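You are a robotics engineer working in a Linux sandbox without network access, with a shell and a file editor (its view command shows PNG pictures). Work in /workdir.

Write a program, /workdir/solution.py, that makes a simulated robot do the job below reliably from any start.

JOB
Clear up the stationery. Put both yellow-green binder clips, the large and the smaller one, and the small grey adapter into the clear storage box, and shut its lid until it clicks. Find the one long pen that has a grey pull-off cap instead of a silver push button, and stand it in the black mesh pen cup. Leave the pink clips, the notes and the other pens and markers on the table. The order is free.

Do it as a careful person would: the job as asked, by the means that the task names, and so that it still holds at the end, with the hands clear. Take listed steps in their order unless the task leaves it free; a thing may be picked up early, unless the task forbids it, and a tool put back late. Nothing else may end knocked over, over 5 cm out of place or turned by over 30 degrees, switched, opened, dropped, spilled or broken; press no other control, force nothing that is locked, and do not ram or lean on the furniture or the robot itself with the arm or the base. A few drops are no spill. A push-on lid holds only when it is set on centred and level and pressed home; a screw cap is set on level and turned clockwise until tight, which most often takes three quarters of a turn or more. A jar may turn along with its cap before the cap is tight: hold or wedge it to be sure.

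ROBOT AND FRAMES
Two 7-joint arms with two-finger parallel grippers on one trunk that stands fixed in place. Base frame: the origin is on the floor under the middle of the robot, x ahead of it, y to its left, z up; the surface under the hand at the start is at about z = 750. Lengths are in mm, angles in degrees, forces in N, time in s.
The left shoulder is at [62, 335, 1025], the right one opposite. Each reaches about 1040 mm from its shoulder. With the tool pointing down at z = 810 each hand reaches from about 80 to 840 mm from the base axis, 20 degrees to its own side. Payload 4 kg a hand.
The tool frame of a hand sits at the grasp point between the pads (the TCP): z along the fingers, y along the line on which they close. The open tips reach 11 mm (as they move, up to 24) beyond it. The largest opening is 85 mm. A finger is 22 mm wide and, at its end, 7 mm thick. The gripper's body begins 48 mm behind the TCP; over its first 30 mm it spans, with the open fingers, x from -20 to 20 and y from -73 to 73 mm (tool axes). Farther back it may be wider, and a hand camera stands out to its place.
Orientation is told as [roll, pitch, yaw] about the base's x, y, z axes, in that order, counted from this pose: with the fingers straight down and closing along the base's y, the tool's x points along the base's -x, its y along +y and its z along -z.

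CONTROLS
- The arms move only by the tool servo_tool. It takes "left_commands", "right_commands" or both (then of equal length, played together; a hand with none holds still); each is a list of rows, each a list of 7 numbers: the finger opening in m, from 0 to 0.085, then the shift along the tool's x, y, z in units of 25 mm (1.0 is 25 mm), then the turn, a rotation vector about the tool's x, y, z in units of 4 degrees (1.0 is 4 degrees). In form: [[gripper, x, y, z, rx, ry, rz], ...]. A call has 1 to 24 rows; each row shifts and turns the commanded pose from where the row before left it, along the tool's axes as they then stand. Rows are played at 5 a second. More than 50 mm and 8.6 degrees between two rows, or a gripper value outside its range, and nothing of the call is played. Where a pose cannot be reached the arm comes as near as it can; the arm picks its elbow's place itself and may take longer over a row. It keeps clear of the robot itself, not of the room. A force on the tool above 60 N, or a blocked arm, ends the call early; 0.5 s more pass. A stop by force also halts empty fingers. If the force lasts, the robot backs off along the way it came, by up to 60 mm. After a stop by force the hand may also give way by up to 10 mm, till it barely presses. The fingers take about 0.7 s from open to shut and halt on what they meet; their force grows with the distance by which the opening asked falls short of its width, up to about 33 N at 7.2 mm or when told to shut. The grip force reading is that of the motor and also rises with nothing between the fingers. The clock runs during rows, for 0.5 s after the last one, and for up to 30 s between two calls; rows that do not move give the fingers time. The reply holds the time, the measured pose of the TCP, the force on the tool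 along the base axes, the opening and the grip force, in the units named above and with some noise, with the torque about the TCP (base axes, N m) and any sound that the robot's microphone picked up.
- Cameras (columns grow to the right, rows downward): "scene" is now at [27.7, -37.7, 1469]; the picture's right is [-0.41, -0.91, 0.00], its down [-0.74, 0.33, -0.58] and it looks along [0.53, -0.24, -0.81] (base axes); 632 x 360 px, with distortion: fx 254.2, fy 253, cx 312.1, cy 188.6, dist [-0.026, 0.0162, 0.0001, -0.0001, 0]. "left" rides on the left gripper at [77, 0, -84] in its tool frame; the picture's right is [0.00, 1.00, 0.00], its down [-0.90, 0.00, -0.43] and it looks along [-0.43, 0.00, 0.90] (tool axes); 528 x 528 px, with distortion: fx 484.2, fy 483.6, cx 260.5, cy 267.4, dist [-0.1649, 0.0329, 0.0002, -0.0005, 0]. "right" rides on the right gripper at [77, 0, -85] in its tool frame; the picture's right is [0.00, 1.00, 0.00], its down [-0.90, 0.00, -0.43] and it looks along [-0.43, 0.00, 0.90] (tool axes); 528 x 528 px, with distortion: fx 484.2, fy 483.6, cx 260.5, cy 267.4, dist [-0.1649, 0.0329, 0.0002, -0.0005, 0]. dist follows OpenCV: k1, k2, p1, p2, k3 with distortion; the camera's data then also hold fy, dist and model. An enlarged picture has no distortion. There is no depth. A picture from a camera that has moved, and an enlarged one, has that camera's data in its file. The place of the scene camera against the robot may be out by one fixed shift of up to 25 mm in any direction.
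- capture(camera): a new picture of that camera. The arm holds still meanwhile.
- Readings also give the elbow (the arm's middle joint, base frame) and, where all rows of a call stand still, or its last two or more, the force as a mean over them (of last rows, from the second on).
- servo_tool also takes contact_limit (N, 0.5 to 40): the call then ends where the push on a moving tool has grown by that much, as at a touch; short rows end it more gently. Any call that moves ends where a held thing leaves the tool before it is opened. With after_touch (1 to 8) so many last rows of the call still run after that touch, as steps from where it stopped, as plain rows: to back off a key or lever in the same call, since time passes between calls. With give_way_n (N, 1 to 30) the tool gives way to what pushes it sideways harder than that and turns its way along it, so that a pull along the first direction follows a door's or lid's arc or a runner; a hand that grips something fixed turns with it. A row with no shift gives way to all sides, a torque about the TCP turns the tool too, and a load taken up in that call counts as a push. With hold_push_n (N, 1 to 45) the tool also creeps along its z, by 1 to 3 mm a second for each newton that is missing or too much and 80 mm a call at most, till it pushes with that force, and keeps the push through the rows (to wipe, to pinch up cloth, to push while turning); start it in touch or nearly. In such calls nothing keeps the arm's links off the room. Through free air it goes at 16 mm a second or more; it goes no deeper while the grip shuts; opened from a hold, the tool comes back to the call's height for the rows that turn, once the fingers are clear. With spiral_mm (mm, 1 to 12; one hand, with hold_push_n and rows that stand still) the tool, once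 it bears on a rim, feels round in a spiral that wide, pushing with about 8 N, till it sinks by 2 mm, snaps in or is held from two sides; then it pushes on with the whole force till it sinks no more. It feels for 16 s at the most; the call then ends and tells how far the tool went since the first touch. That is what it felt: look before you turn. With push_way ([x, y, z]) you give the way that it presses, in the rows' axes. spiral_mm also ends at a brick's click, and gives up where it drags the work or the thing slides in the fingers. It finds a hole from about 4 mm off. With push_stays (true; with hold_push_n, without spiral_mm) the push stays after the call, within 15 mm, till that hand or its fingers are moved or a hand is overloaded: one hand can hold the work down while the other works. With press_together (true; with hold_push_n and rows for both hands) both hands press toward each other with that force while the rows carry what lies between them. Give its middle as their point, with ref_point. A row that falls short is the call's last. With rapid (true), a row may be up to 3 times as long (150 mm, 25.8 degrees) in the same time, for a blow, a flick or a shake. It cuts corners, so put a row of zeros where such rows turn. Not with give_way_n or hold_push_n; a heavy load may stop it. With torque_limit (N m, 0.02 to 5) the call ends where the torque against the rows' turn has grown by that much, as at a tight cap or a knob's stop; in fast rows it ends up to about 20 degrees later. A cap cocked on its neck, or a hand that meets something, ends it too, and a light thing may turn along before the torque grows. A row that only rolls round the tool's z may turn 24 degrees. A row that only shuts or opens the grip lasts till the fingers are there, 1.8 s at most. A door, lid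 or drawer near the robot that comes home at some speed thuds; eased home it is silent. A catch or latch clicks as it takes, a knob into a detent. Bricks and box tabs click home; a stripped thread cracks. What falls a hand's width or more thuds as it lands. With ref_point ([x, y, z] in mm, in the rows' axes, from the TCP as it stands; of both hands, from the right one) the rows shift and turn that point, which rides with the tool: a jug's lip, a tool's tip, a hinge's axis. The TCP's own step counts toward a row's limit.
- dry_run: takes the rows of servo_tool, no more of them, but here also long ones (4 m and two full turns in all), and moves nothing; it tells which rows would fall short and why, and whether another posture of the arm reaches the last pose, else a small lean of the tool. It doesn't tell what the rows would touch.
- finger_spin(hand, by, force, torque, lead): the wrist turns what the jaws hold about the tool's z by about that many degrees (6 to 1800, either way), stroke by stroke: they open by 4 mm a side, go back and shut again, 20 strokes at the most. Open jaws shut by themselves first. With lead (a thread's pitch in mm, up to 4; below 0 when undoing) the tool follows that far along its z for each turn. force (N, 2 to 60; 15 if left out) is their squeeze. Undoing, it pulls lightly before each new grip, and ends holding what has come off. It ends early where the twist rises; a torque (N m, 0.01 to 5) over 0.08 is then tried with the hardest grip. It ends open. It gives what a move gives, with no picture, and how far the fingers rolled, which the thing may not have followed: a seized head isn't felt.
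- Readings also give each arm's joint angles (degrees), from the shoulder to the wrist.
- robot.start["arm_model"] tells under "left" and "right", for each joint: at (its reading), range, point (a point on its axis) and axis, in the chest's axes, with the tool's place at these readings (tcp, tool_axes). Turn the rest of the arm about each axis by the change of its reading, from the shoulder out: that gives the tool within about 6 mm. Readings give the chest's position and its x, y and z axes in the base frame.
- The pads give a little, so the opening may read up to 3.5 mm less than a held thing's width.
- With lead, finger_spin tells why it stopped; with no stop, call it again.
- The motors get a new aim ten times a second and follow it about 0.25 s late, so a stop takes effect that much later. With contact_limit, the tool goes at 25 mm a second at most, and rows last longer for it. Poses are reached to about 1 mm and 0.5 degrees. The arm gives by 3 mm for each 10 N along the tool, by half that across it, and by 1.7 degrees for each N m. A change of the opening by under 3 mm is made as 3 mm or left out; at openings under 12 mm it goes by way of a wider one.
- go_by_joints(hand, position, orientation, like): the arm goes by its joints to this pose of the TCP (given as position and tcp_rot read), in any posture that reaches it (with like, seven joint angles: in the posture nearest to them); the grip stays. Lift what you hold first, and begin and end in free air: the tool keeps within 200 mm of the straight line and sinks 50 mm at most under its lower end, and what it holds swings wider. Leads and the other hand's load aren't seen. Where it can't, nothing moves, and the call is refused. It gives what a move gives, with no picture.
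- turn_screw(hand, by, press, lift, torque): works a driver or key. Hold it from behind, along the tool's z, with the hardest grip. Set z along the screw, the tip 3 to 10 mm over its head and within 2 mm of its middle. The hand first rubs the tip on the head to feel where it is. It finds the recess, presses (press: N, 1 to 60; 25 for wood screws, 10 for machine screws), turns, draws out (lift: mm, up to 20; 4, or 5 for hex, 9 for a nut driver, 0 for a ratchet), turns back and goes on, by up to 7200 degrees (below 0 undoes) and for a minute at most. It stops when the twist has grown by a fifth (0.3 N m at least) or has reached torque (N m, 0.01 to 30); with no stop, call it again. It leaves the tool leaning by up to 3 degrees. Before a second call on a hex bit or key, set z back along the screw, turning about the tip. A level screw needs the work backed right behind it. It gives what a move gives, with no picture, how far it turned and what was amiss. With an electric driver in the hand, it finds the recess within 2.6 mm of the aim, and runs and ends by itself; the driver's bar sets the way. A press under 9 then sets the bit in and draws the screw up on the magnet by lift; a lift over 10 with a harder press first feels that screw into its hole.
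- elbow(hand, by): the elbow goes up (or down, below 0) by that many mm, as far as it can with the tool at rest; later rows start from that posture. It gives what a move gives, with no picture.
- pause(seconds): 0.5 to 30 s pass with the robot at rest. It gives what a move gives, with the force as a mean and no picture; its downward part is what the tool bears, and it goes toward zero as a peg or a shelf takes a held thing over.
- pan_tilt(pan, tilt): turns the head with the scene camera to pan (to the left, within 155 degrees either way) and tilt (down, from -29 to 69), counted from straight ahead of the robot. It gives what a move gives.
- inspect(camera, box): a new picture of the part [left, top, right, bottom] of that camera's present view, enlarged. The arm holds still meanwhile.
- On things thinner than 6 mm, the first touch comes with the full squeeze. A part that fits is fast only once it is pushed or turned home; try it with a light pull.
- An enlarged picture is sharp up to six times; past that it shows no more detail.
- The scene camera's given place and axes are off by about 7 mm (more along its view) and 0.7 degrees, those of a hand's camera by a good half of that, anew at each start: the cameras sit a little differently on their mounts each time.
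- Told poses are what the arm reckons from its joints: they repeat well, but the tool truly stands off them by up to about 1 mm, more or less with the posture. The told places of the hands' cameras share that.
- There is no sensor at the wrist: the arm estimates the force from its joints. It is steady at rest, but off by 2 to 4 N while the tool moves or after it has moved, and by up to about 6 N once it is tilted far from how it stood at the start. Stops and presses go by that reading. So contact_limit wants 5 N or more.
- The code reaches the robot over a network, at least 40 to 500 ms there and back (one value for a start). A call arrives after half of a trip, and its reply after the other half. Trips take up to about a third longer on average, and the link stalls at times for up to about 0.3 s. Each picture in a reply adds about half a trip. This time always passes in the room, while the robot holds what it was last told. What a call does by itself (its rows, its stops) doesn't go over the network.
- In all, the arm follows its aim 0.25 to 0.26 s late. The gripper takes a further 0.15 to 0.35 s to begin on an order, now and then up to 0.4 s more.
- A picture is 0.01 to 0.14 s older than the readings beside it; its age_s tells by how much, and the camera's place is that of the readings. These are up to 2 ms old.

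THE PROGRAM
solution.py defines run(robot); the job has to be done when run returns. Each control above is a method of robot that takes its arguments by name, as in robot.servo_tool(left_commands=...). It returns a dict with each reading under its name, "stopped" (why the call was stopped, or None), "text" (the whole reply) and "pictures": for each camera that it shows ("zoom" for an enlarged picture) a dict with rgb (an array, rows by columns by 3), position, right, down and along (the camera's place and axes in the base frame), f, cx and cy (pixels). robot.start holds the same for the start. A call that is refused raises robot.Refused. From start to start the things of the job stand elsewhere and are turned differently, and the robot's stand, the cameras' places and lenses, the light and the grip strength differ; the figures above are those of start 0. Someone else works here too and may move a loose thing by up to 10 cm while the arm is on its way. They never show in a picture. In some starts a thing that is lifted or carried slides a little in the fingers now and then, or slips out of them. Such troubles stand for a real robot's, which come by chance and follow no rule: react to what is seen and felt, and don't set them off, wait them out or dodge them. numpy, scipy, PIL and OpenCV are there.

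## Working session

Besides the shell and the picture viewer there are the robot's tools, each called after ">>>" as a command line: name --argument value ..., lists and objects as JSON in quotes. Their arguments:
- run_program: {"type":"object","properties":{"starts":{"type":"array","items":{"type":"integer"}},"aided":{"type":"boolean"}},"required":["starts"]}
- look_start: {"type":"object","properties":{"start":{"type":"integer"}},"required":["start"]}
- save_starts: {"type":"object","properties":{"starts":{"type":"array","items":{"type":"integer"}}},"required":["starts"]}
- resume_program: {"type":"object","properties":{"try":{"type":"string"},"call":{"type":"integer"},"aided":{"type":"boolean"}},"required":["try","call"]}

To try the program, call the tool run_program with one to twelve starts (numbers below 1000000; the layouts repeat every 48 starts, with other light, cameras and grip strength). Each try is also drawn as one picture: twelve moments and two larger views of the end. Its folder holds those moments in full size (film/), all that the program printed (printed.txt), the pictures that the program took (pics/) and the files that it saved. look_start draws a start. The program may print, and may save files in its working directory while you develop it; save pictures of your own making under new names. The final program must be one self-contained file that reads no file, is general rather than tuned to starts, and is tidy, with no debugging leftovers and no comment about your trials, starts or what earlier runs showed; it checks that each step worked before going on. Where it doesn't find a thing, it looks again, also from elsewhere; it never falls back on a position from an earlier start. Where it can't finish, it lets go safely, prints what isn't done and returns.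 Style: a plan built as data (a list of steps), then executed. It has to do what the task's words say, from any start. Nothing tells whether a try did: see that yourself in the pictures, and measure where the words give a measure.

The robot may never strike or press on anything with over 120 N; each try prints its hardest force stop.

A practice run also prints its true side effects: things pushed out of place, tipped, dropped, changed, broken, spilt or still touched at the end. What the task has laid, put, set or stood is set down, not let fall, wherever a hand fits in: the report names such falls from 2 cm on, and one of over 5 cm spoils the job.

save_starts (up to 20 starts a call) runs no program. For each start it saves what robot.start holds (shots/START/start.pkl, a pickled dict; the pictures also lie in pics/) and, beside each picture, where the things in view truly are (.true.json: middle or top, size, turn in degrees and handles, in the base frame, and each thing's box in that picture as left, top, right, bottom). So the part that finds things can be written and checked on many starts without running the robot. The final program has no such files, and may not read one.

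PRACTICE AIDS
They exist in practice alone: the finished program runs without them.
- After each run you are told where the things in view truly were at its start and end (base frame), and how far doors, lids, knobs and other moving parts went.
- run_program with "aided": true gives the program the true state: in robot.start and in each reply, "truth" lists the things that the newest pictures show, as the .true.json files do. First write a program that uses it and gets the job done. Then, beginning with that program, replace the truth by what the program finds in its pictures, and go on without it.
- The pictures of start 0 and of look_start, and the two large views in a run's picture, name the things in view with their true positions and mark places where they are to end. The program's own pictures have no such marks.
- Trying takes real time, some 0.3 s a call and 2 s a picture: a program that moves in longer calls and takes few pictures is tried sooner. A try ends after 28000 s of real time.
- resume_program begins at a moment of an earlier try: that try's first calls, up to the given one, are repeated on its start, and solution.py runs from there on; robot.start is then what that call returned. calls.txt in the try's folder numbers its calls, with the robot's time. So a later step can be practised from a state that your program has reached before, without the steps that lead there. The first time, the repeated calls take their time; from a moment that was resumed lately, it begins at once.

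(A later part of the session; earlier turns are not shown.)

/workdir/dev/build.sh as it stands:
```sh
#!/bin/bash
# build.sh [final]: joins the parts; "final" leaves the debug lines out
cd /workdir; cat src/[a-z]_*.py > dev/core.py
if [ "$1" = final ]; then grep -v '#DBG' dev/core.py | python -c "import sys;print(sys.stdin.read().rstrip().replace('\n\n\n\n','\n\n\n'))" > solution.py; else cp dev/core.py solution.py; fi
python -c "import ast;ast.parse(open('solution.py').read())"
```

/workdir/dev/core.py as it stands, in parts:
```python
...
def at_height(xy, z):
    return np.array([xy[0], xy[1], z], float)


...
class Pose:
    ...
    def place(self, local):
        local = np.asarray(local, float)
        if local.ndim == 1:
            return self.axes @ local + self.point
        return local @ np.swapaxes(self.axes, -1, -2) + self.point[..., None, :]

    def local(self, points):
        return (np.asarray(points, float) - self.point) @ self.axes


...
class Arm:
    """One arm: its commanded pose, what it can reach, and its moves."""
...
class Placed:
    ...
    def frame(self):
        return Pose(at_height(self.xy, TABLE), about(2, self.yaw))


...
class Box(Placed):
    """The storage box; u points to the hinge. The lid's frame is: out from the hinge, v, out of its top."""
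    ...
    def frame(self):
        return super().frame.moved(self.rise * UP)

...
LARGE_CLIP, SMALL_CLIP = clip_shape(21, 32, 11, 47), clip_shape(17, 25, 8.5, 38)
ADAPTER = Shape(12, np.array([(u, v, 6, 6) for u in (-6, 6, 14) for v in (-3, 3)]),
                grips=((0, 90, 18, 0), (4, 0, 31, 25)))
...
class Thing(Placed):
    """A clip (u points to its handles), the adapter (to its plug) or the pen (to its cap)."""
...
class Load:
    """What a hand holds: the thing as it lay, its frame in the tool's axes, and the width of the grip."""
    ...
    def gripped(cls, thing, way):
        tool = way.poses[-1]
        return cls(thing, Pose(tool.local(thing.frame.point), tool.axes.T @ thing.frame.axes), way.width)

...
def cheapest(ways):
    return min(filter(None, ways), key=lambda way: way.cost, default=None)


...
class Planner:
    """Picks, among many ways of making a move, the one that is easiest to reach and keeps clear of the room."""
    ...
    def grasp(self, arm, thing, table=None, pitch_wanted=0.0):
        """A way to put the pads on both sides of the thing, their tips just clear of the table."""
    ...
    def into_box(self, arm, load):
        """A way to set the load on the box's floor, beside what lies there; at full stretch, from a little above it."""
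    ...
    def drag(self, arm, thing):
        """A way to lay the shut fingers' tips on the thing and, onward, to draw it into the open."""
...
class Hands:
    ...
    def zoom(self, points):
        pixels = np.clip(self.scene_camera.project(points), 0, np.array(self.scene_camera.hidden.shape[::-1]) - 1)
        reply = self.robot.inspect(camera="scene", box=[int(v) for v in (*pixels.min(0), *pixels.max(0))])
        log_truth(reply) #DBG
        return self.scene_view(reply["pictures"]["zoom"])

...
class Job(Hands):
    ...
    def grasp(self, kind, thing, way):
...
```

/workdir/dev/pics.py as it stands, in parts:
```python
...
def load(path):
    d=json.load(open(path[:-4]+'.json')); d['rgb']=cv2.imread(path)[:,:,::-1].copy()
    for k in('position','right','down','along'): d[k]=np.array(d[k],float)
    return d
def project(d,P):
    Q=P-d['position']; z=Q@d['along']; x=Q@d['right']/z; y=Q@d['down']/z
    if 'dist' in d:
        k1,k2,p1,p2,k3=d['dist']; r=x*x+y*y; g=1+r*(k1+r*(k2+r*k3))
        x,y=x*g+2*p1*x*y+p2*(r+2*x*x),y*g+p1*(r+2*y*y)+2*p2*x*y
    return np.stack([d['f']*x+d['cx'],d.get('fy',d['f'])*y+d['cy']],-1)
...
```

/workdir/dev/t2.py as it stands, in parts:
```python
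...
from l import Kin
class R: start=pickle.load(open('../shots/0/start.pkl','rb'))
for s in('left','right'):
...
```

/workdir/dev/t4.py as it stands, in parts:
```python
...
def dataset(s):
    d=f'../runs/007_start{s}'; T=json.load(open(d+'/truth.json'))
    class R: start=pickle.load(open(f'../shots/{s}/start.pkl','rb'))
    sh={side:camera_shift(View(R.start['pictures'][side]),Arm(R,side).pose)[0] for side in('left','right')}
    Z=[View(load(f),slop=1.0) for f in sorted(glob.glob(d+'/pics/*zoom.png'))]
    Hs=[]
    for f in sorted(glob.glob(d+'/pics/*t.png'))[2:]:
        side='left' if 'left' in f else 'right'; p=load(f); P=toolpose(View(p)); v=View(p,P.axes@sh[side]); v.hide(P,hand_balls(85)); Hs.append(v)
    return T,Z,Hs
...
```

```bash
cd /workdir; cat > dev/endsheet.py <<'E'
import sys,glob,cv2,numpy as np
sys.path.insert(0,'/workdir/dev')
from pics import load,project
# endsheet.py PREFIX start:x,y:cupx,cupy ... -> last hand picture of the box, last head picture of the cup
tiles=[]
for a in sys.argv[2:]:
    s,b,c=a.split(':'); d=f'/workdir/runs/{sys.argv[1]}_start{s}'
    B=np.array([*map(float,b.split(',')),780]); C=np.array([*map(float,c.split(',')),820]); row=[]
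    for P,pat,mm in((B,'*t.png',150),(C,'*zoom.png',110)):
        fs=sorted(glob.glob(d+'/pics/'+pat))[::-1]; best=None
        for f in (fs if P is B else fs[:5]):
            p=load(f); z=(P-p['position'])@p['along']; uv=project(p,P); h,w=p['rgb'].shape[:2]
            m=min(uv[0],uv[1],w-uv[0],h-uv[1])
            if z>0 and (best is None or m>best[0]): best=(m,p,uv,z,f)
            if P is B and z>0 and m>170: break
        m,p,uv,z,f=best; r=int(mm*p['f']/z)
        im=cv2.resize(cv2.getRectSubPix(p['rgb'][:,:,::-1].copy(),(2*r,2*r),tuple(map(float,uv))),(250,250),interpolation=cv2.INTER_AREA)
        cv2.putText(im,s+' '+f.split('/')[-1][:-4],(3,13),0,.45,(0,255,255)); row.append(im)
    tiles.append(np.hstack(row))
while len(tiles)%3: tiles.append(0*tiles[0])
cv2.imwrite('/workdir/viz/s.png',np.vstack([np.hstack(tiles[i:i+3]) for i in range(0,len(tiles),3)]))
E
python3 dev/endsheet.py 023 30:821,-108:407,437 31:718,-224:544,155 32:626,-277:547,269 33:692,-81:447,295 34:830,-217:512,127 35:849,-120:483,323 36:664,-207:620,361 37:766,-169:666,400 38:792,-142:414,295
```

```text
(no output)
```

View /workdir/viz/s.png

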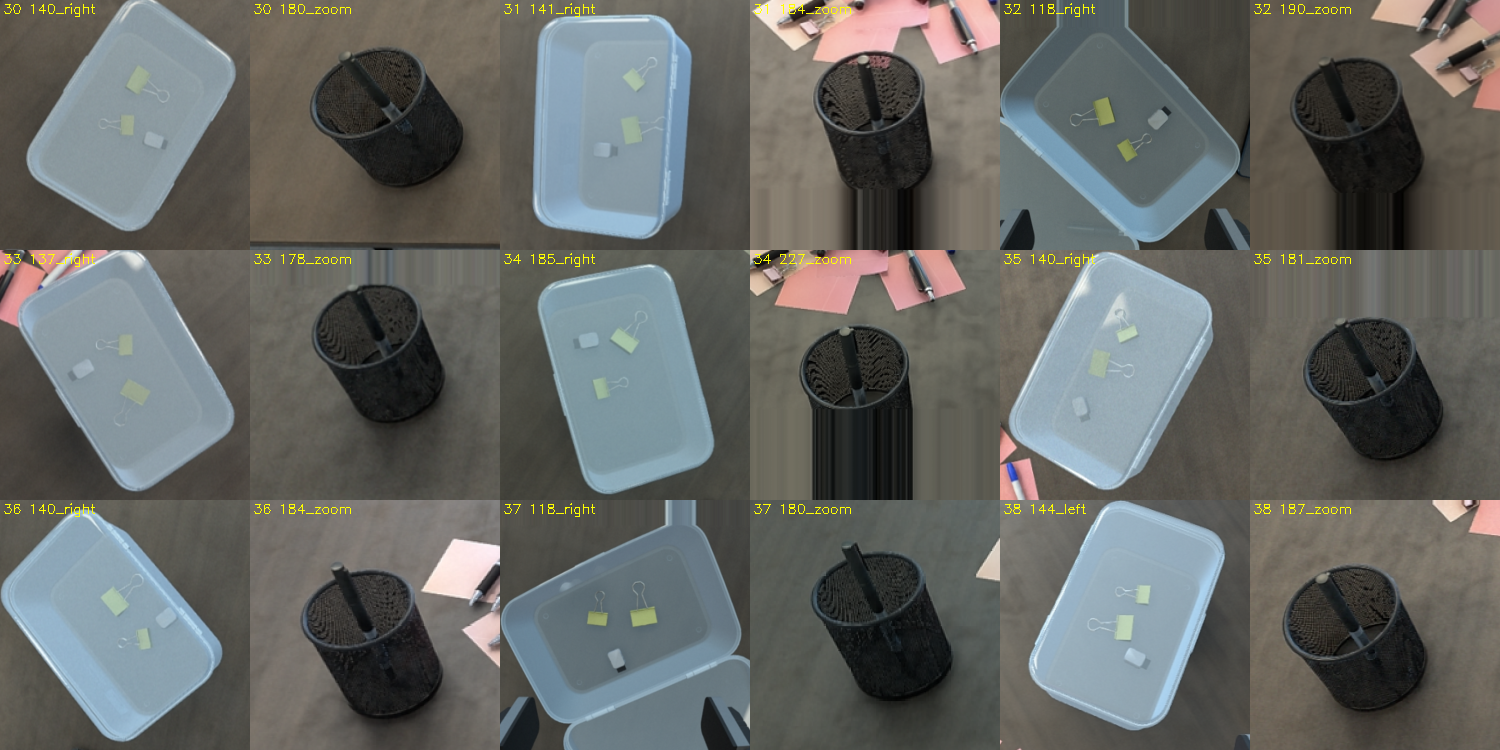

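>>> run_program --starts '[39,40,41,42,43,44,45,46,47]'

```text
start 39: the program ran to its end; ended at 275 s after 148 calls; force stops 0; side effects: none; picture: runs/024_start39/film.png
truly, at the start (base frame, mm): large binder clip middle [411.0, 112.0, 754.0], turned 155.0 degrees; storage box middle [814.0, -150.0, 798.0], turned -146.0 degrees; medium binder clip middle [349.0, -161.0, 753.0], turned -103.0 degrees; adapter middle [645.0, -86.0, 756.0], turned 172.0 degrees; storage box lid middle [693.0, -230.0, 827.0], turned to 182.3 degrees (shut 0.0, open 182.0); capped pen middle [470.0, -235.0, 755.0], turned 0.0 degrees; pen cup middle [435.0, 261.0, 799.0], turned -154.0 degrees; large green clip jaw middle [409.0, 113.0, 758.0], turned to -0.0 degrees (shut 0.0, open 36.0); upper large green clip handle middle [383.0, 125.0, 754.0], turned to -0.0 degrees (shut 0.0, open 162.0); lower large green clip handle middle [383.0, 125.0, 752.0], turned to -0.0 degrees (shut 0.0, open 162.0); upper medium green clip handle middle [344.0, -184.0, 754.0], turned to -0.0 degrees (shut 0.0, open 163.0); medium green clip jaw middle [349.0, -162.0, 756.0], turned to -0.0 degrees (shut 0.0, open 36.0); lower medium green clip handle middle [344.0, -184.0, 751.0], turned to -0.0 degrees (shut 0.0, open 163.0); pen cap middle [471.0, -179.0, 755.0], turned 0.0 degrees
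truly, at the end (base frame, mm): storage box middle [815.0, -149.0, 798.0], turned -147.0 degrees; adapter middle [830.0, -104.0, 759.0], turned -141.0 degrees; storage box lid middle [817.0, -147.0, 855.0], turned to -0.0 degrees (shut 0.0, open 182.0); capped pen middle [439.0, 260.0, 819.0], turned -26.0 degrees; pen cup middle [435.0, 261.0, 799.0], turned -154.0 degrees; pen cap middle [440.0, 259.0, 875.0], turned -26.0 degrees; phone middle [640.0, -432.0, 754.0], turned 84.0 degrees
truly, parts that move: storage box lid turns from 0 (shut) to 182 (open) degrees: 182.3 at the start, -0 to 182.3 on the way, -0 at the end; large green clip jaw turns from 0 (shut) to 36 (open) degrees: -0 at the start, -0 to -0 on the way, -0 at the end; upper large green clip handle turns from 0 (shut) to 162 (open) degrees: -0 at the start, -0 to -0 on the way, -0 at the end; lower large green clip handle turns from 0 (shut) to 162 (open) degrees: -0 at the start, -0 to -0 on the way, -0 at the end; upper medium green clip handle turns from 0 (shut) to 163 (open) degrees: -0 at the start, -0 to -0 on the way, -0 at the end; medium green clip jaw turns from 0 (shut) to 36 (open) degrees: -0 at the start, -0 to -0 on the way, -0 at the end; lower medium green clip handle turns from 0 (shut) to 163 (open) degrees: -0 at the start, -0 to -0 on the way, -0 at the end; black pen button slides from 0 (shut) to 7 (open) mm: -0 at the start, -0 to -0 on the way, -0 at the end
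Done.

start 40: the program ran to its end; ended at 287 s after 155 calls; force stops 0; side effects: none; picture: runs/024_start40/film.png
truly, at the start (base frame, mm): large binder clip middle [669.0, 87.0, 754.0], turned 140.0 degrees; storage box middle [759.0, -101.0, 798.0], turned -161.0 degrees; medium binder clip middle [534.0, 132.0, 753.0], turned -22.0 degrees; adapter middle [585.0, -101.0, 756.0], turned -88.0 degrees; storage box lid middle [622.0, -148.0, 827.0], turned to 182.3 degrees (shut 0.0, open 182.0); capped pen middle [520.0, -185.0, 755.0], turned 0.0 degrees; pen cup middle [482.0, 474.0, 799.0], turned -140.0 degrees; medium green clip jaw middle [535.0, 131.0, 756.0], turned to -0.0 degrees (shut 0.0, open 36.0); upper medium green clip handle middle [555.0, 123.0, 754.0], turned to -0.0 degrees (shut 0.0, open 163.0); lower medium green clip handle middle [555.0, 123.0, 751.0], turned to -0.0 degrees (shut 0.0, open 163.0); upper large green clip handle middle [646.0, 106.0, 754.0], turned to -0.0 degrees (shut 0.0, open 162.0)
truly, at the end (base frame, mm): storage box middle [761.0, -100.0, 798.0], turned -160.0 degrees; adapter middle [585.0, -101.0, 756.0], turned -88.0 degrees; storage box lid middle [763.0, -99.0, 855.0], turned to -0.0 degrees (shut 0.0, open 182.0); capped pen middle [485.0, 470.0, 819.0], turned -96.0 degrees; pen cup middle [482.0, 474.0, 799.0], turned -140.0 degrees; pen cap middle [485.0, 468.0, 875.0], turned -96.0 degrees
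truly, parts that move: storage box lid turns from 0 (shut) to 182 (open) degrees: 182.3 at the start, -0 to 182.3 on the way, -0 at the end; medium green clip jaw turns from 0 (shut) to 36 (open) degrees: -0 at the start, -0 to -0 on the way, -0 at the end; upper medium green clip handle turns from 0 (shut) to 163 (open) degrees: -0 at the start, -0 to -0 on the way, -0 at the end; lower medium green clip handle turns from 0 (shut) to 163 (open) degrees: -0 at the start, -0 to -0 on the way, -0 at the end; upper large green clip handle turns from 0 (shut) to 162 (open) degrees: -0 at the start, -0 to -0 on the way, -0 at the end; small pink clip jaw turns from 0 (shut) to 36 (open) degrees: -0 at the start, -0 to -0 on the way, -0 at the end; black pen refill slides from 0 (shut) to 7 (open) mm: -0 at the start, -0 to -0 on the way, -0 at the end; upper small pink clip handle turns from 0 (shut) to 165 (open) degrees: -0 at the start, -0 to -0 on the way, -0 at the end
put the adapter into the box: no hand gets at the adapter
put the adapter into the box: no hand gets at the adapter
put the adapter into the box: no hand gets at the adapter
put the adapter into the box: no hand gets at the adapter
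put the adapter into the box: no hand gets at the adapter
put the adapter into the box: no hand gets at the adapter
Not done: put the adapter into the box

start 41: the program ran to its end; ended at 309 s after 157 calls; force stops 0; side effects: none; picture: runs/024_start41/film.png
truly, at the start (base frame, mm): large binder clip middle [741.0, -86.0, 754.0], turned -102.0 degrees; storage box middle [579.0, -89.0, 798.0], turned 177.0 degrees; medium binder clip middle [387.0, -202.0, 753.0], turned 77.0 degrees; adapter middle [359.0, -329.0, 756.0], turned 144.0 degrees; storage box lid middle [434.0, -80.0, 827.0], turned to 182.3 degrees (shut 0.0, open 182.0); capped pen middle [470.0, -235.0, 755.0], turned 0.0 degrees; pen cup middle [351.0, 84.0, 799.0], turned 167.0 degrees; black pen button middle [622.0, 78.0, 756.0], slid to -0.0 (shut 0.0, open 7.0); memo note middle [657.0, 93.0, 750.0], its own corners [[638.0, 43.0, 750.0], [707.0, 74.0, 750.0], [677.0, 143.0, 750.0], [607.0, 113.0, 750.0]], 100% lying open; gel pen middle [688.0, 108.0, 755.0], turned 113.0 degrees; medium pink clip jaw middle [704.0, 135.0, 756.0], turned to -0.0 degrees (shut 0.0, open 36.0); memo note middle [646.0, 195.0, 750.0], its own corners [[678.0, 152.0, 750.0], [689.0, 227.0, 750.0], [614.0, 239.0, 750.0], [603.0, 164.0, 750.0]], 100% lying open; medium binder clip middle [703.0, 135.0, 753.0], turned 58.0 degrees; blue marker middle [732.0, 65.0, 755.0], turned -84.0 degrees; black pen button middle [731.0, 162.0, 772.0], slid to -0.0 (shut 0.0, open 7.0); medium green clip jaw middle [387.0, -201.0, 756.0], turned to -0.0 degrees (shut 0.0, open 36.0)
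truly, at the end (base frame, mm): storage box middle [580.0, -88.0, 798.0], turned 177.0 degrees; medium binder clip middle [560.0, -94.0, 756.0], turned -2.0 degrees; adapter middle [601.0, -65.0, 759.0], turned -169.0 degrees; storage box lid middle [582.0, -88.0, 855.0], turned to -0.0 degrees (shut 0.0, open 182.0); capped pen middle [352.0, 86.0, 830.0], turned 169.0 degrees; pen cup middle [351.0, 84.0, 799.0], turned 167.0 degrees; phone middle [640.0, -432.0, 754.0], turned 84.0 degrees
truly, parts that move: storage box lid turns from 0 (shut) to 182 (open) degrees: 182.3 at the start, -0 to 182.3 on the way, -0 at the end; black pen button slides from 0 (shut) to 7 (open) mm: -0 at the start, -0 to -0 on the way, -0 at the end; medium pink clip jaw turns from 0 (shut) to 36 (open) degrees: -0 at the start, -0 to -0 on the way, -0 at the end; medium green clip jaw turns from 0 (shut) to 36 (open) degrees: -0 at the start, -0 to -0 on the way, -0 at the end; upper medium green clip handle turns from 0 (shut) to 163 (open) degrees: -0 at the start, -0 to -0 on the way, -0 at the end; lower medium green clip handle turns from 0 (shut) to 163 (open) degrees: -0 at the start, -0 to -0 on the way, -0 at the end; upper large green clip handle turns from 0 (shut) to 162 (open) degrees: -0 at the start, -0 to -0 on the way, -0 at the end; lower large green clip handle turns from 0 (shut) to 162 (open) degrees: -0 at the start, -0 to -0 on the way, -0 at the end
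Done.

start 42: the program ran to its end; ended at 302 s after 153 calls; force stops 0; side effects: none; picture: runs/024_start42/film.png
truly, at the start (base frame, mm): large binder clip middle [522.0, 40.0, 754.0], turned 98.0 degrees; storage box middle [759.0, -217.0, 798.0], turned 115.0 degrees; medium binder clip middle [421.0, 57.0, 753.0], turned 79.0 degrees; adapter middle [514.0, 1.0, 756.0], turned 162.0 degrees; storage box lid middle [696.0, -86.0, 827.0], turned to 182.3 degrees (shut 0.0, open 182.0); capped pen middle [470.0, -235.0, 755.0], turned 0.0 degrees; pen cup middle [494.0, 235.0, 799.0], turned -24.0 degrees; medium green clip jaw middle [421.0, 58.0, 756.0], turned to -0.0 degrees (shut 0.0, open 36.0); upper medium green clip handle middle [425.0, 80.0, 754.0], turned to -0.0 degrees (shut 0.0, open 163.0); lower medium green clip handle middle [425.0, 80.0, 751.0], turned to -0.0 degrees (shut 0.0, open 163.0); upper large green clip handle middle [518.0, 70.0, 754.0], turned to -0.0 degrees (shut 0.0, open 162.0); large green clip jaw middle [522.0, 42.0, 758.0], turned to -0.0 degrees (shut 0.0, open 36.0); lower large green clip handle middle [518.0, 70.0, 752.0], turned to -0.0 degrees (shut 0.0, open 162.0)
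truly, at the end (base frame, mm): storage box middle [761.0, -219.0, 798.0], turned 115.0 degrees; adapter middle [769.0, -179.0, 759.0], turned 113.0 degrees; storage box lid middle [762.0, -221.0, 855.0], turned to -0.0 degrees (shut 0.0, open 182.0); capped pen middle [490.0, 235.0, 819.0], turned -37.0 degrees; pen cup middle [494.0, 235.0, 799.0], turned -24.0 degrees; pen cap middle [491.0, 234.0, 875.0], turned -37.0 degrees; phone middle [640.0, -432.0, 754.0], turned 84.0 degrees
truly, parts that move: storage box lid turns from 0 (shut) to 182 (open) degrees: 182.3 at the start, -0 to 182.3 on the way, -0 at the end; medium green clip jaw turns from 0 (shut) to 36 (open) degrees: -0 at the start, -0 to -0 on the way, -0 at the end; upper medium green clip handle turns from 0 (shut) to 163 (open) degrees: -0 at the start, -0 to -0 on the way, -0 at the end; lower medium green clip handle turns from 0 (shut) to 163 (open) degrees: -0 at the start, -0 to -0 on the way, -0 at the end; upper large green clip handle turns from 0 (shut) to 162 (open) degrees: -0 at the start, -0 to -0 on the way, -0 at the end; large green clip jaw turns from 0 (shut) to 36 (open) degrees: -0 at the start, -0 to -0 on the way, -0 at the end; lower large green clip handle turns from 0 (shut) to 162 (open) degrees: -0 at the start, -0 to -0 on the way, -0 at the end; black pen button slides from 0 (shut) to 7 (open) mm: -0 at the start, -0 to -0 on the way, -0 at the end
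Done.

start 43: the program ran to its end; ended at 319 s after 149 calls; force stops 0; side effects: none; picture: runs/024_start43/film.png
truly, at the start (base frame, mm): large binder clip middle [782.0, -27.0, 754.0], turned 9.0 degrees; storage box middle [886.0, -232.0, 798.0], turned -179.0 degrees; medium binder clip middle [572.0, -192.0, 753.0], turned -135.0 degrees; adapter middle [454.0, -211.0, 756.0], turned -180.0 degrees; storage box lid middle [741.0, -236.0, 827.0], turned to 182.3 degrees (shut 0.0, open 182.0); capped pen middle [520.0, -235.0, 755.0], turned 0.0 degrees; pen cup middle [479.0, 288.0, 799.0], turned -93.0 degrees; pen cap middle [521.0, -179.0, 755.0], turned 0.0 degrees
truly, at the end (base frame, mm): storage box middle [887.0, -232.0, 798.0], turned -179.0 degrees; adapter middle [935.0, -227.0, 759.0], turned -139.0 degrees; storage box lid middle [890.0, -232.0, 855.0], turned to -0.0 degrees (shut 0.0, open 182.0); capped pen middle [477.0, 289.0, 819.0], turned -28.0 degrees; pen cup middle [479.0, 288.0, 799.0], turned -93.0 degrees; pen cap middle [478.0, 288.0, 875.0], turned -28.0 degrees; phone middle [690.0, -432.0, 754.0], turned 84.0 degrees
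truly, parts that move: storage box lid turns from 0 (shut) to 182 (open) degrees: 182.3 at the start, -0 to 182.3 on the way, -0 at the end; black pen button slides from 0 (shut) to 7 (open) mm: -0 at the start, -0 to -0 on the way, -0 at the end; small pink clip jaw turns from 0 (shut) to 36 (open) degrees: -0 at the start, -0 to -0 on the way, -0 at the end; upper small pink clip handle turns from 0 (shut) to 165 (open) degrees: -0 at the start, -0 to -0 on the way, -0 at the end; lower small pink clip handle turns from 0 (shut) to 165 (open) degrees: -0 at the start, -0 to -0 on the way, -0 at the end; black pen refill slides from 0 (shut) to 7 (open) mm: -0 at the start, -0 to -0 on the way, -0 at the end; upper medium green clip handle turns from 0 (shut) to 163 (open) degrees: -0 at the start, -0 to -0 on the way, -0 at the end; medium green clip jaw turns from 0 (shut) to 36 (open) degrees: -0 at the start, -0 to -0 on the way, -0 at the end
Done.

start 44: the program ran to its end; ended at 290 s after 166 calls; force stops 0; side effects: none; picture: runs/024_start44/film.png
truly, at the start (base frame, mm): large binder clip middle [464.0, 163.0, 754.0], turned 93.0 degrees; storage box middle [642.0, -240.0, 798.0], turned 25.0 degrees; adapter middle [351.0, -110.0, 756.0], turned 96.0 degrees; storage box lid middle [774.0, -179.0, 827.0], turned to 182.3 degrees (shut 0.0, open 182.0); capped pen middle [470.0, -235.0, 755.0], turned 0.0 degrees; pen cup middle [449.0, 378.0, 799.0], turned 129.0 degrees; large green clip jaw middle [464.0, 165.0, 758.0], turned to -0.0 degrees (shut 0.0, open 36.0); upper large green clip handle middle [463.0, 193.0, 754.0], turned to -0.0 degrees (shut 0.0, open 162.0); lower large green clip handle middle [463.0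, 193.0, 752.0], turned to -0.0 degrees (shut 0.0, open 162.0); black pen button middle [622.0, 78.0, 756.0], slid to -0.0 (shut 0.0, open 7.0); memo note middle [657.0, 93.0, 750.0], its own corners [[638.0, 43.0, 750.0], [708.0, 74.0, 750.0], [677.0, 143.0, 750.0], [607.0, 113.0, 750.0]], 100% lying open; memo note middle [646.0, 195.0, 750.0], its own corners [[678.0, 152.0, 750.0], [690.0, 227.0, 750.0], [614.0, 239.0, 750.0], [603.0, 164.0, 750.0]], 100% lying open; gel pen middle [688.0, 108.0, 755.0], turned 113.0 degrees; medium pink clip jaw middle [704.0, 135.0, 756.0], turned to -0.0 degrees (shut 0.0, open 36.0); small pink clip jaw middle [654.0, 246.0, 755.0], turned to -0.0 degrees (shut 0.0, open 36.0); medium binder clip middle [703.0, 134.0, 753.0], turned 58.0 degrees
truly, at the end (base frame, mm): storage box middle [642.0, -243.0, 798.0], turned 24.0 degrees; adapter middle [643.0, -212.0, 759.0], turned 40.0 degrees; storage box lid middle [640.0, -244.0, 855.0], turned to -0.0 degrees (shut 0.0, open 182.0); capped pen middle [447.0, 378.0, 819.0], turned 126.0 degrees; pen cup middle [449.0, 378.0, 799.0], turned 129.0 degrees; pen cap middle [447.0, 379.0, 875.0], turned 126.0 degrees; phone middle [640.0, -432.0, 754.0], turned 84.0 degrees
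truly, parts that move: storage box lid turns from 0 (shut) to 182 (open) degrees: 182.3 at the start, -0 to 182.3 on the way, -0 at the end; large green clip jaw turns from 0 (shut) to 36 (open) degrees: -0 at the start, -0 to -0 on the way, -0 at the end; upper large green clip handle turns from 0 (shut) to 162 (open) degrees: -0 at the start, -0 to -0 on the way, -0 at the end; lower large green clip handle turns from 0 (shut) to 162 (open) degrees: -0 at the start, -0 to -0 on the way, -0 at the end; black pen button slides from 0 (shut) to 7 (open) mm: -0 at the start, -0 to -0 on the way, -0 at the end; medium pink clip jaw turns from 0 (shut) to 36 (open) degrees: -0 at the start, -0 to -0 on the way, -0 at the end; small pink clip jaw turns from 0 (shut) to 36 (open) degrees: -0 at the start, -0 to -0 on the way, -0 at the end; black pen refill slides from 0 (shut) to 7 (open) mm: -0 at the start, -0 to -0 on the way, -0 at the end
stand the capped pen in the cup: the thing slipped out of the fingers
Done.

start 45: the program ran to its end; ended at 316 s after 169 calls; force stops 0; side effects: none; picture: runs/024_start45/film.png
truly, at the start (base frame, mm): large binder clip middle [417.0, 146.0, 754.0], turned -9.0 degrees; storage box middle [636.0, -185.0, 798.0], turned 164.0 degrees; medium binder clip middle [400.0, -83.0, 753.0], turned 137.0 degrees; adapter middle [624.0, 14.0, 756.0], turned 32.0 degrees; storage box lid middle [496.0, -145.0, 827.0], turned to 182.3 degrees (shut 0.0, open 182.0); capped pen middle [470.0, -235.0, 755.0], turned 0.0 degrees; pen cup middle [548.0, 345.0, 799.0], turned 163.0 degrees; large green clip jaw middle [419.0, 146.0, 758.0], turned to -0.0 degrees (shut 0.0, open 36.0); upper large green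 clip handle middle [447.0, 142.0, 754.0], turned to -0.0 degrees (shut 0.0, open 162.0); lower large green clip handle middle [447.0, 142.0, 752.0], turned to -0.0 degrees (shut 0.0, open 162.0); upper medium green clip handle middle [383.0, -67.0, 754.0], turned to -0.0 degrees (shut 0.0, open 163.0); lower medium green clip handle middle [383.0, -67.0, 751.0], turned to -0.0 degrees (shut 0.0, open 163.0); medium green clip jaw middle [399.0, -82.0, 756.0], turned to -0.0 degrees (shut 0.0, open 36.0)
truly, at the end (base frame, mm): large binder clip middle [648.0, -220.0, 757.0], turned -59.0 degrees; storage box middle [636.0, -187.0, 798.0], turned 165.0 degrees; adapter middle [677.0, -169.0, 759.0], turned -17.0 degrees; storage box lid middle [638.0, -188.0, 855.0], turned to -0.0 degrees (shut 0.0, open 182.0); capped pen middle [546.0, 352.0, 819.0], turned -16.0 degrees; pen cup middle [548.0, 345.0, 799.0], turned 163.0 degrees; pen cap middle [547.0, 352.0, 875.0], turned -16.0 degrees; phone middle [640.0, -432.0, 754.0], turned 84.0 degrees
truly, parts that move: storage box lid turns from 0 (shut) to 182 (open) degrees: 182.3 at the start, -0 to 182.3 on the way, -0 at the end; large green clip jaw turns from 0 (shut) to 36 (open) degrees: -0 at the start, -0 to -0 on the way, -0 at the end; upper large green clip handle turns from 0 (shut) to 162 (open) degrees: -0 at the start, -0 to -0 on the way, -0 at the end; lower large green clip handle turns from 0 (shut) to 162 (open) degrees: -0 at the start, -0 to -0 on the way, -0 at the end; upper medium green clip handle turns from 0 (shut) to 163 (open) degrees: -0 at the start, -0 to -0 on the way, -0 at the end; lower medium green clip handle turns from 0 (shut) to 163 (open) degrees: -0 at the start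, -0 to -0 on the way, -0 at the end; medium green clip jaw turns from 0 (shut) to 36 (open) degrees: -0 at the start, -0 to -0 on the way, -0 at the end; black pen button slides from 0 (shut) to 7 (open) mm: -0 at the start, -0 to -0 on the way, -0 at the end
Done.

start 46: the program ran to its end; ended at 273 s after 153 calls; force stops 0; side effects: none; picture: runs/024_start46/film.png
truly, at the start (base frame, mm): large binder clip middle [305.0, 150.0, 754.0], turned 57.0 degrees; storage box middle [576.0, -238.0, 798.0], turned 43.0 degrees; medium binder clip middle [559.0, -46.0, 753.0], turned 105.0 degrees; adapter middle [337.0, -322.0, 756.0], turned -106.0 degrees; storage box lid middle [682.0, -140.0, 827.0], turned to 182.3 degrees (shut 0.0, open 182.0); capped pen middle [420.0, -235.0, 755.0], turned 0.0 degrees; pen cup middle [402.0, 365.0, 799.0], turned 111.0 degrees; large green clip jaw middle [305.0, 151.0, 758.0], turned to -0.0 degrees (shut 0.0, open 36.0); upper large green clip handle middle [321.0, 175.0, 754.0], turned to -0.0 degrees (shut 0.0, open 162.0); black pen button middle [572.0, 78.0, 756.0], slid to -0.0 (shut 0.0, open 7.0); lower large green clip handle middle [321.0, 175.0, 752.0], turned to -0.0 degrees (shut 0.0, open 162.0); memo note middle [596.0, 195.0, 750.0], its own corners [[628.0, 152.0, 750.0], [640.0, 227.0, 750.0], [564.0, 239.0, 750.0], [553.0, 164.0, 750.0]], 100% lying open; memo note middle [607.0, 93.0, 750.0], its own corners [[588.0, 43.0, 750.0], [658.0, 74.0, 750.0], [627.0, 143.0, 750.0], [557.0, 113.0, 750.0]], 100% lying open; upper medium green clip handle middle [553.0, -23.0, 754.0], turned to -0.0 degrees (shut 0.0, open 163.0); gel pen middle [638.0, 108.0, 755.0], turned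 113.0 degrees; lower medium green clip handle middle [553.0, -24.0, 751.0], turned to -0.0 degrees (shut 0.0, open 163.0)
truly, at the end (base frame, mm): storage box middle [576.0, -240.0, 798.0], turned 42.0 degrees; adapter middle [624.0, -231.0, 759.0], turned -139.0 degrees; storage box lid middle [575.0, -242.0, 855.0], turned to -0.0 degrees (shut 0.0, open 182.0); capped pen middle [401.0, 368.0, 819.0], turned 5.0 degrees; pen cup middle [402.0, 365.0, 799.0], turned 111.0 degrees; pen cap middle [402.0, 368.0, 875.0], turned 5.0 degrees; phone middle [590.0, -432.0, 754.0], turned 84.0 degrees
truly, parts that move: storage box lid turns from 0 (shut) to 182 (open) degrees: 182.3 at the start, -0 to 182.3 on the way, -0 at the end; large green clip jaw turns from 0 (shut) to 36 (open) degrees: -0 at the start, -0 to -0 on the way, -0 at the end; upper large green clip handle turns from 0 (shut) to 162 (open) degrees: -0 at the start, -0 to -0 on the way, -0 at the end; black pen button slides from 0 (shut) to 7 (open) mm: -0 at the start, -0 to -0 on the way, -0 at the end; lower large green clip handle turns from 0 (shut) to 162 (open) degrees: -0 at the start, -0 to -0 on the way, -0 at the end; upper medium green clip handle turns from 0 (shut) to 163 (open) degrees: -0 at the start, -0 to -0 on the way, -0 at the end; lower medium green clip handle turns from 0 (shut) to 163 (open) degrees: -0 at the start, -0 to -0 on the way, -0 at the end; medium green clip jaw turns from 0 (shut) to 36 (open) degrees: -0 at the start, -0 to -0 on the way, -0 at the end
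Done.

start 47: the program ran to its end; ended at 292 s after 156 calls; force stops 0; side effects: none; picture: runs/024_start47/film.png
truly, at the start (base frame, mm): large binder clip middle [373.0, 166.0, 754.0], turned 18.0 degrees; storage box middle [699.0, -283.0, 798.0], turned -175.0 degrees; medium binder clip middle [333.0, 58.0, 753.0], turned 35.0 degrees; adapter middle [460.0, -46.0, 756.0], turned -107.0 degrees; storage box lid middle [554.0, -295.0, 827.0], turned to 182.3 degrees (shut 0.0, open 182.0); capped pen middle [470.0, -285.0, 755.0], turned 0.0 degrees; pen cup middle [505.0, 216.0, 799.0], turned -108.0 degrees; large green clip jaw middle [374.0, 167.0, 758.0], turned to -0.0 degrees (shut 0.0, open 36.0); upper large green clip handle middle [402.0, 175.0, 754.0], turned to -0.0 degrees (shut 0.0, open 162.0); lower large green clip handle middle [401.0, 175.0, 752.0], turned to -0.0 degrees (shut 0.0, open 162.0); upper medium green clip handle middle [352.0, 71.0, 754.0], turned to -0.0 degrees (shut 0.0, open 163.0); lower medium green clip handle middle [352.0, 71.0, 751.0], turned to -0.0 degrees (shut 0.0, open 163.0); medium green clip jaw middle [334.0, 58.0, 756.0], turned to -0.0 degrees (shut 0.0, open 36.0); black pen button middle [622.0, 28.0, 756.0], slid to -0.0 (shut 0.0, open 7.0); memo note middle [646.0, 145.0, 750.0], its own corners [[678.0, 102.0, 750.0], [690.0, 177.0, 750.0], [614.0, 189.0, 750.0], [603.0, 114.0, 750.0]], 100% lying open; small pink clip jaw middle [654.0, 196.0, 755.0], turned to -0.0 degrees (shut 0.0, open 36.0)
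truly, at the end (base frame, mm): large binder clip middle [702.0, -287.0, 757.0], turned 21.0 degrees; storage box middle [699.0, -284.0, 798.0], turned -175.0 degrees; adapter middle [667.0, -316.0, 759.0], turned -174.0 degrees; storage box lid middle [701.0, -284.0, 855.0], turned to -0.0 degrees (shut 0.0, open 182.0); capped pen middle [503.0, 218.0, 819.0], turned -127.0 degrees; pen cup middle [505.0, 216.0, 799.0], turned -108.0 degrees; pen cap middle [502.0, 217.0, 875.0], turned -127.0 degrees; phone middle [640.0, -482.0, 754.0], turned 84.0 degrees
truly, parts that move: storage box lid turns from 0 (shut) to 182 (open) degrees: 182.3 at the start, -0 to 182.3 on the way, -0 at the end; large green clip jaw turns from 0 (shut) to 36 (open) degrees: -0 at the start, -0 to -0 on the way, -0 at the end; upper large green clip handle turns from 0 (shut) to 162 (open) degrees: -0 at the start, -0 to -0 on the way, -0 at the end; lower large green clip handle turns from 0 (shut) to 162 (open) degrees: -0 at the start, -0 to -0 on the way, -0 at the end; upper medium green clip handle turns from 0 (shut) to 163 (open) degrees: -0 at the start, -0 to -0 on the way, -0 at the end; lower medium green clip handle turns from 0 (shut) to 163 (open) degrees: -0 at the start, -0 to -0 on the way, -0 at the end; medium green clip jaw turns from 0 (shut) to 36 (open) degrees: -0 at the start, -0 to -0 on the way, -0 at the end; black pen button slides from 0 (shut) to 7 (open) mm: -0 at the start, -0 to -0 on the way, -0 at the end
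Done.
```

```bash
cd /workdir; python3 dev/endsheet.py 024 39:815,-149:435,261 40:761,-100:482,474 41:580,-88:351,84 42:761,-219:494,235 43:887,-232:479,288 44:642,-243:449,378 45:636,-187:548,345 46:576,-240:402,365 47:699,-284:505,216; cp solution.py dev/final_v1.py; R=runs/024_start40; ls $R/pics/*.png | sed 's/.*\///' | tr '\n' ' '
```

```text
000_left.png 000_right.png 000_scene.png 008_scene.png 009_zoom.png 010_zoom.png 011_zoom.png 012_zoom.png 013_zoom.png 017_right.png 022_right.png 026_right.png 032_right.png 042_right.png 055_right.png 059_right.png 065_right.png 075_right.png 088_right.png 092_zoom.png 093_zoom.png 094_zoom.png 095_zoom.png 096_zoom.png 100_right.png 103_right.png 106_right.png 110_right.png 113_right.png 116_right.png 119_right.png 123_right.png 126_right.png 143_right.png 156_left.png 162_left.png 171_left.png 183_zoom.png 184_zoom.png 185_zoom.png 186_zoom.png 187_zoom.png 
```

View /workdir/viz/s.png

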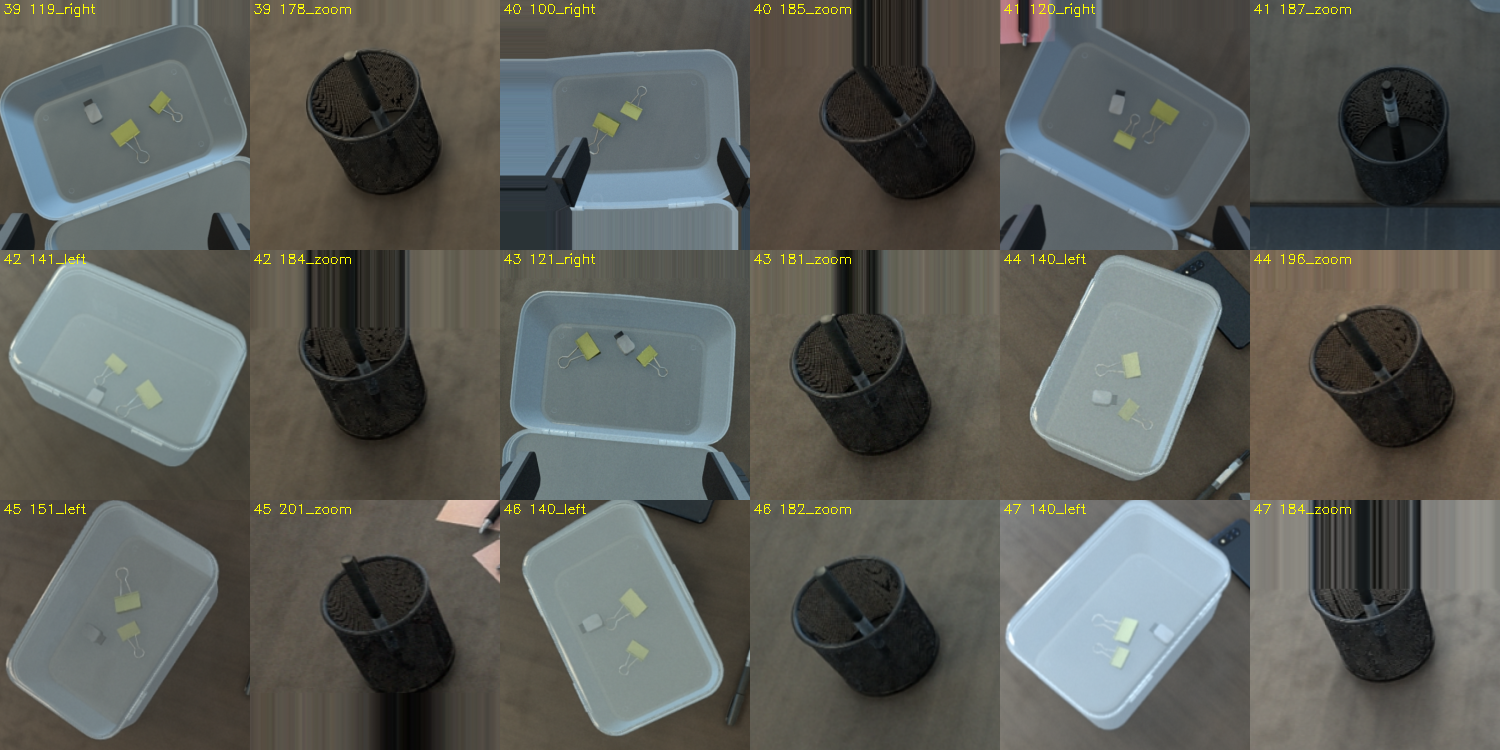

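View /workdir/runs/024_start40/film.png

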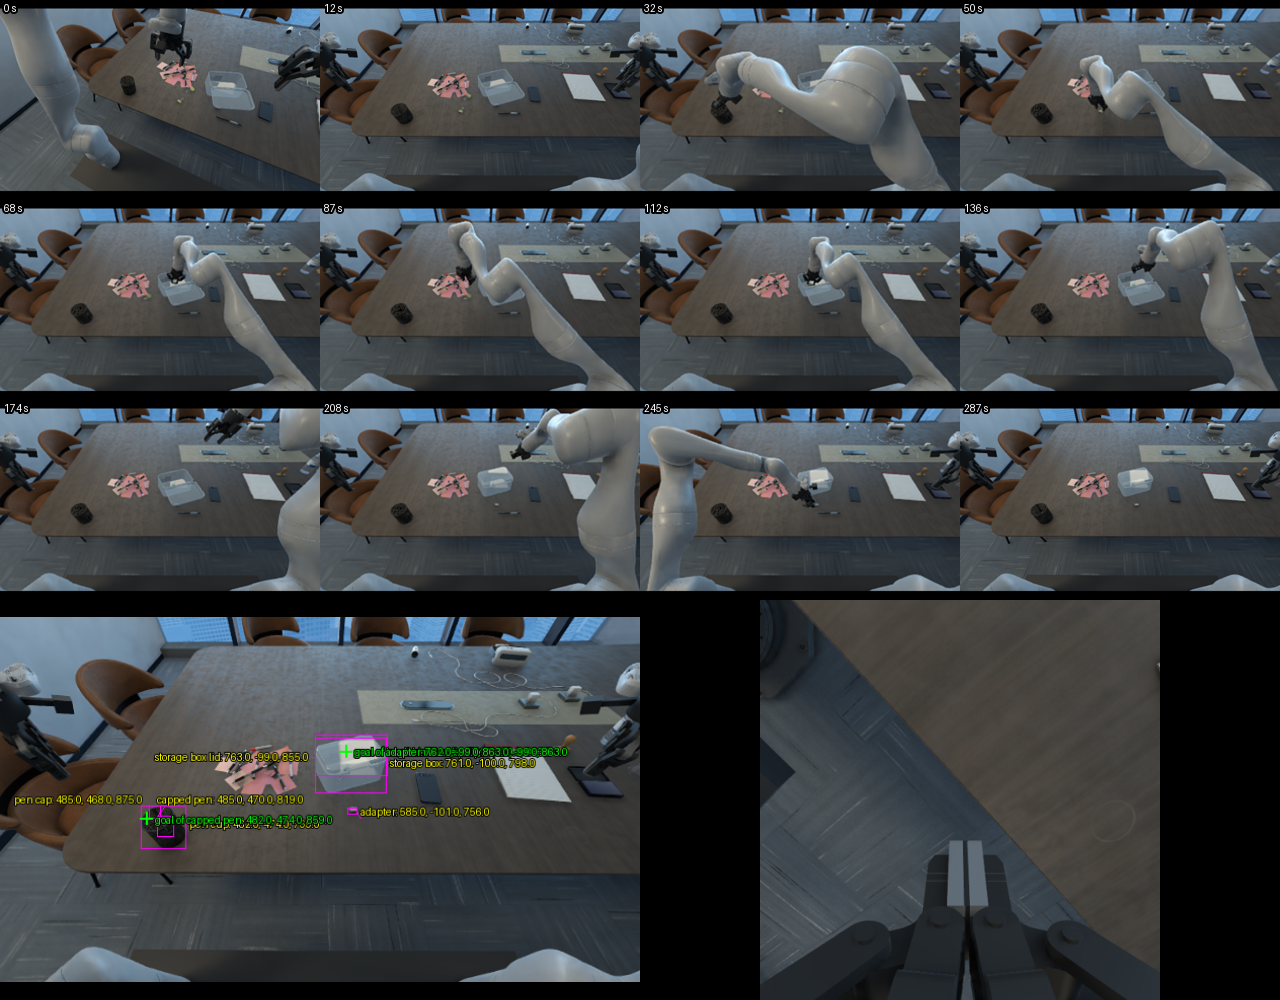

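```bash
cd /workdir/dev; ./build.sh; cat > t21.py <<'E'
import core,pickle,sys,time,types
from core import *
core.log=lambda *a:None
st=pickle.load(open('../shots/0/start.pkl','rb'))
robot=types.SimpleNamespace(start=st); arms=[Arm(robot,s) for s in('left','right')]
rng=np.random.default_rng(int(sys.argv[1]))
c=lambda w:'%4.0f'%w.cost if w else '  --'
cases=[(Box(np.array([759.,-101]),-161.),np.array([585.,-101]),-88.,ADAPTER)]
while len(cases)<int(sys.argv[2]):
    b=Box(np.array([rng.uniform(575,890),rng.uniform(-295,-45)]),rng.uniform(-180,180))
    xy=b.frame.place([rng.uniform(115,225),rng.uniform(-115,115),0])[:2]
    if 230<xy[0]<790: cases.append((b,xy,rng.uniform(-180,180),[ADAPTER,LARGE_CLIP][rng.integers(2)]))
for b,xy,yaw,shape in cases:
    t=Thing(xy,yaw,shape); P=Planner(b); U=Planner(replace(b,lid=Box.UPRIGHT))
    g0=cheapest(P.grasp(a,t) for a in arms); d=cheapest(P.drag(a,t) for a in arms)
    out=[]
    for a in arms:
        g=U.grasp(a,t); out.append(c(g)+'>'+c(g and U.into_box(a,Load.gripped(t,g)))+'/'+c(g and P.into_box(a,Load.gripped(t,g))))
    print(np.round(b.xy),'%5.0f'%b.yaw,np.round(b.frame.local(at_height(xy,0))[:2]),'A' if shape is ADAPTER else 'C','grasp',c(g0),'drag',c(d),'| up',out,flush=True)
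E
(python3 t21.py 1 22 > /tmp/a.txt &  python3 t21.py 2 22 > /tmp/b.txt; wait); cat /tmp/a.txt; tail -n +2 /tmp/b.txt
```

```text
[ 759. -101.]  -161 [165. -57.] A grasp   -- drag   -- | up ['  12> 246/  40', '  10>  --/  20']
[736. -57.]  -128 [219. -43.] A grasp   51 drag   24 | up ['  12>  27/  20', '   1>  --/  14']
[ 704. -158.]  -170 [198.   9.] C grasp   -- drag   -- | up ['  10>  --/  45', '   3>  36/   6']
[ 639. -229.]    90 [146.  -3.] C grasp   -- drag   -- | up ['  71>  --/  41', '  71>  26/  25']
[ 735. -167.]    91 [131.  74.] C grasp   -- drag   -- | up ['  22>  --/  51', '  67>  22/  13']
[844. -80.]   136 [167. -52.] C grasp   -- drag   -- | up ['  13>  --/ 260', '  18>  91/  49']
[ 708. -148.]  -171 [189.  96.] C grasp   58 drag   46 | up ['  15>  --/  40', '   3>  52/   7']
[ 854. -130.]   -92 [200. -66.] A grasp   93 drag   54 | up ['  -->  --/  --', '  12>  48/  31']
[ 631. -196.]  -178 [144. -18.] A grasp   -- drag   -- | up ['   6>  60/  22', '  11>  21/   9']
[ 848. -137.]   112 [153.  10.] C grasp   -- drag   -- | up ['  -->  --/  --', '  -->  --/  --']
[ 652. -231.]  -154 [143.  61.] C grasp   -- drag   -- | up ['  -->  --/  --', '  10>  30/  17']
[ 616. -201.]   -28 [188. -10.] A grasp   -- drag   -- | up ['  -->  --/  --', '   8>  11/  10']
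[ 639. -224.]   -67 [149.  18.] C grasp   -- drag   -- | up ['  -->  --/  --', '  37>  15/   9']
[819. -97.]    93 [181.  96.] A grasp   63 drag   40 | up ['  12>  --/  68', '  17>  29/  22']
[ 599. -173.]  -103 [130.   1.] C grasp   -- drag   -- | up ['  -->  --/  --', '  14>  28/  22']
[ 668. -103.]     9 [131. 107.] C grasp   -- drag   26 | up ['  -->  --/  --', '  -->  --/  --']
[638. -48.]    93 [155.  33.] A grasp   -- drag   -- | up ['  14>  24/  14', '  10>  12/  10']
[ 695. -169.]  -174 [169. 108.] C grasp   32 drag   29 | up ['  18> 265/  41', '   4>  18/   6']
[ 714. -243.]   146 [117. -45.] C grasp   -- drag   -- | up ['  20>  --/ 237', '  19>  --/  16']
[ 689. -105.]  -170 [164. -29.] C grasp   -- drag   -- | up ['   1>  54/  25', '   1>  35/   6']
[ 654. -276.]   167 [174.  63.] A grasp   -- drag   -- | up ['  17>  --/  69', '  14>  23/  10']
[ 768. -287.]  -113 [189.  16.] A grasp   52 drag   59 | up ['  -->  --/  --', '   3>  16/  12']
[ 657. -220.]   113 [125.  23.] C grasp   -- drag   -- | up ['  18>  --/  53', '  20>  32/  14']
[ 592. -226.]    57 [177. -80.] A grasp   -- drag   -- | up ['  25>  30/  21', '   8>  11/  10']
[ 819. -215.]   153 [167.  45.] A grasp   -- drag   -- | up ['  40>  --/  --', '   7>  --/  24']
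[639. -74.]    65 [208.  33.] A grasp   -- drag   34 | up ['   7>  15/  10', '  38>  25/  25']
[ 738. -147.]   130 [163.  90.] A grasp   51 drag   50 | up ['  11>  --/  58', '  16>  23/  18']
[ 732. -122.]   -58 [173. -65.] C grasp   -- drag   -- | up ['  -->  --/  --', '   6>  15/  13']
[ 637. -252.]  -115 [181. -89.] C grasp   -- drag   -- | up ['  -->  --/  --', '   9>  14/   7']
[ 606. -182.]    -4 [183.   1.] C grasp   -- drag   -- | up ['  -->  --/  --', '  25>  12/  12']
[ 646. -123.]    20 [120. -47.] A grasp   -- drag   -- | up ['  -->  --/  --', '  -->  --/  --']
[ 579. -221.]  -176 [206. -90.] C grasp   -- drag   62 | up ['   1>  48/  23', '   8>  16/   6']
[ 690. -164.]  -178 [131. -67.] C grasp   -- drag   -- | up ['  14>  --/  44', '  10>  45/  24']
[ 768. -224.]   147 [ 221. -101.] A grasp   27 drag   19 | up ['   4>  --/  --', '   4>  35/  13']
[ 752. -102.]  -157 [135. -10.] C grasp   -- drag   -- | up ['  67>  78/  42', '  12>  --/  24']
[848. -97.]  -161 [222.  26.] C grasp   29 drag   22 | up ['  87>  --/ 237', '   7>  --/  81']
[ 835. -158.]   105 [160. 109.] A grasp   37 drag   27 | up ['  11>  --/ 250', '  19>  35/  22']
[ 748. -223.]  -142 [115.  94.] C grasp   -- drag   -- | up ['  -->  --/  --', '  17> 157/  30']
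[793. -72.]   -93 [132. -25.] A grasp   -- drag   -- | up ['  -->  --/  --', '  34>  35/  31']
[ 799. -110.]   170 [144. -55.] C grasp   -- drag   -- | up ['  21>  --/ 210', '   6>  --/  30']
[ 668. -132.]   163 [132.   4.] A grasp   -- drag   -- | up ['  41>  --/  21', '  35>  14/   7']
[596. -88.]   167 [117.  67.] A grasp   -- drag   -- | up ['  40>  31/   7', '  40>  13/   8']
[ 724. -250.]   108 [183. -50.] A grasp   -- drag   -- | up ['  15>  --/ 213', '   5>  13/   8']
```

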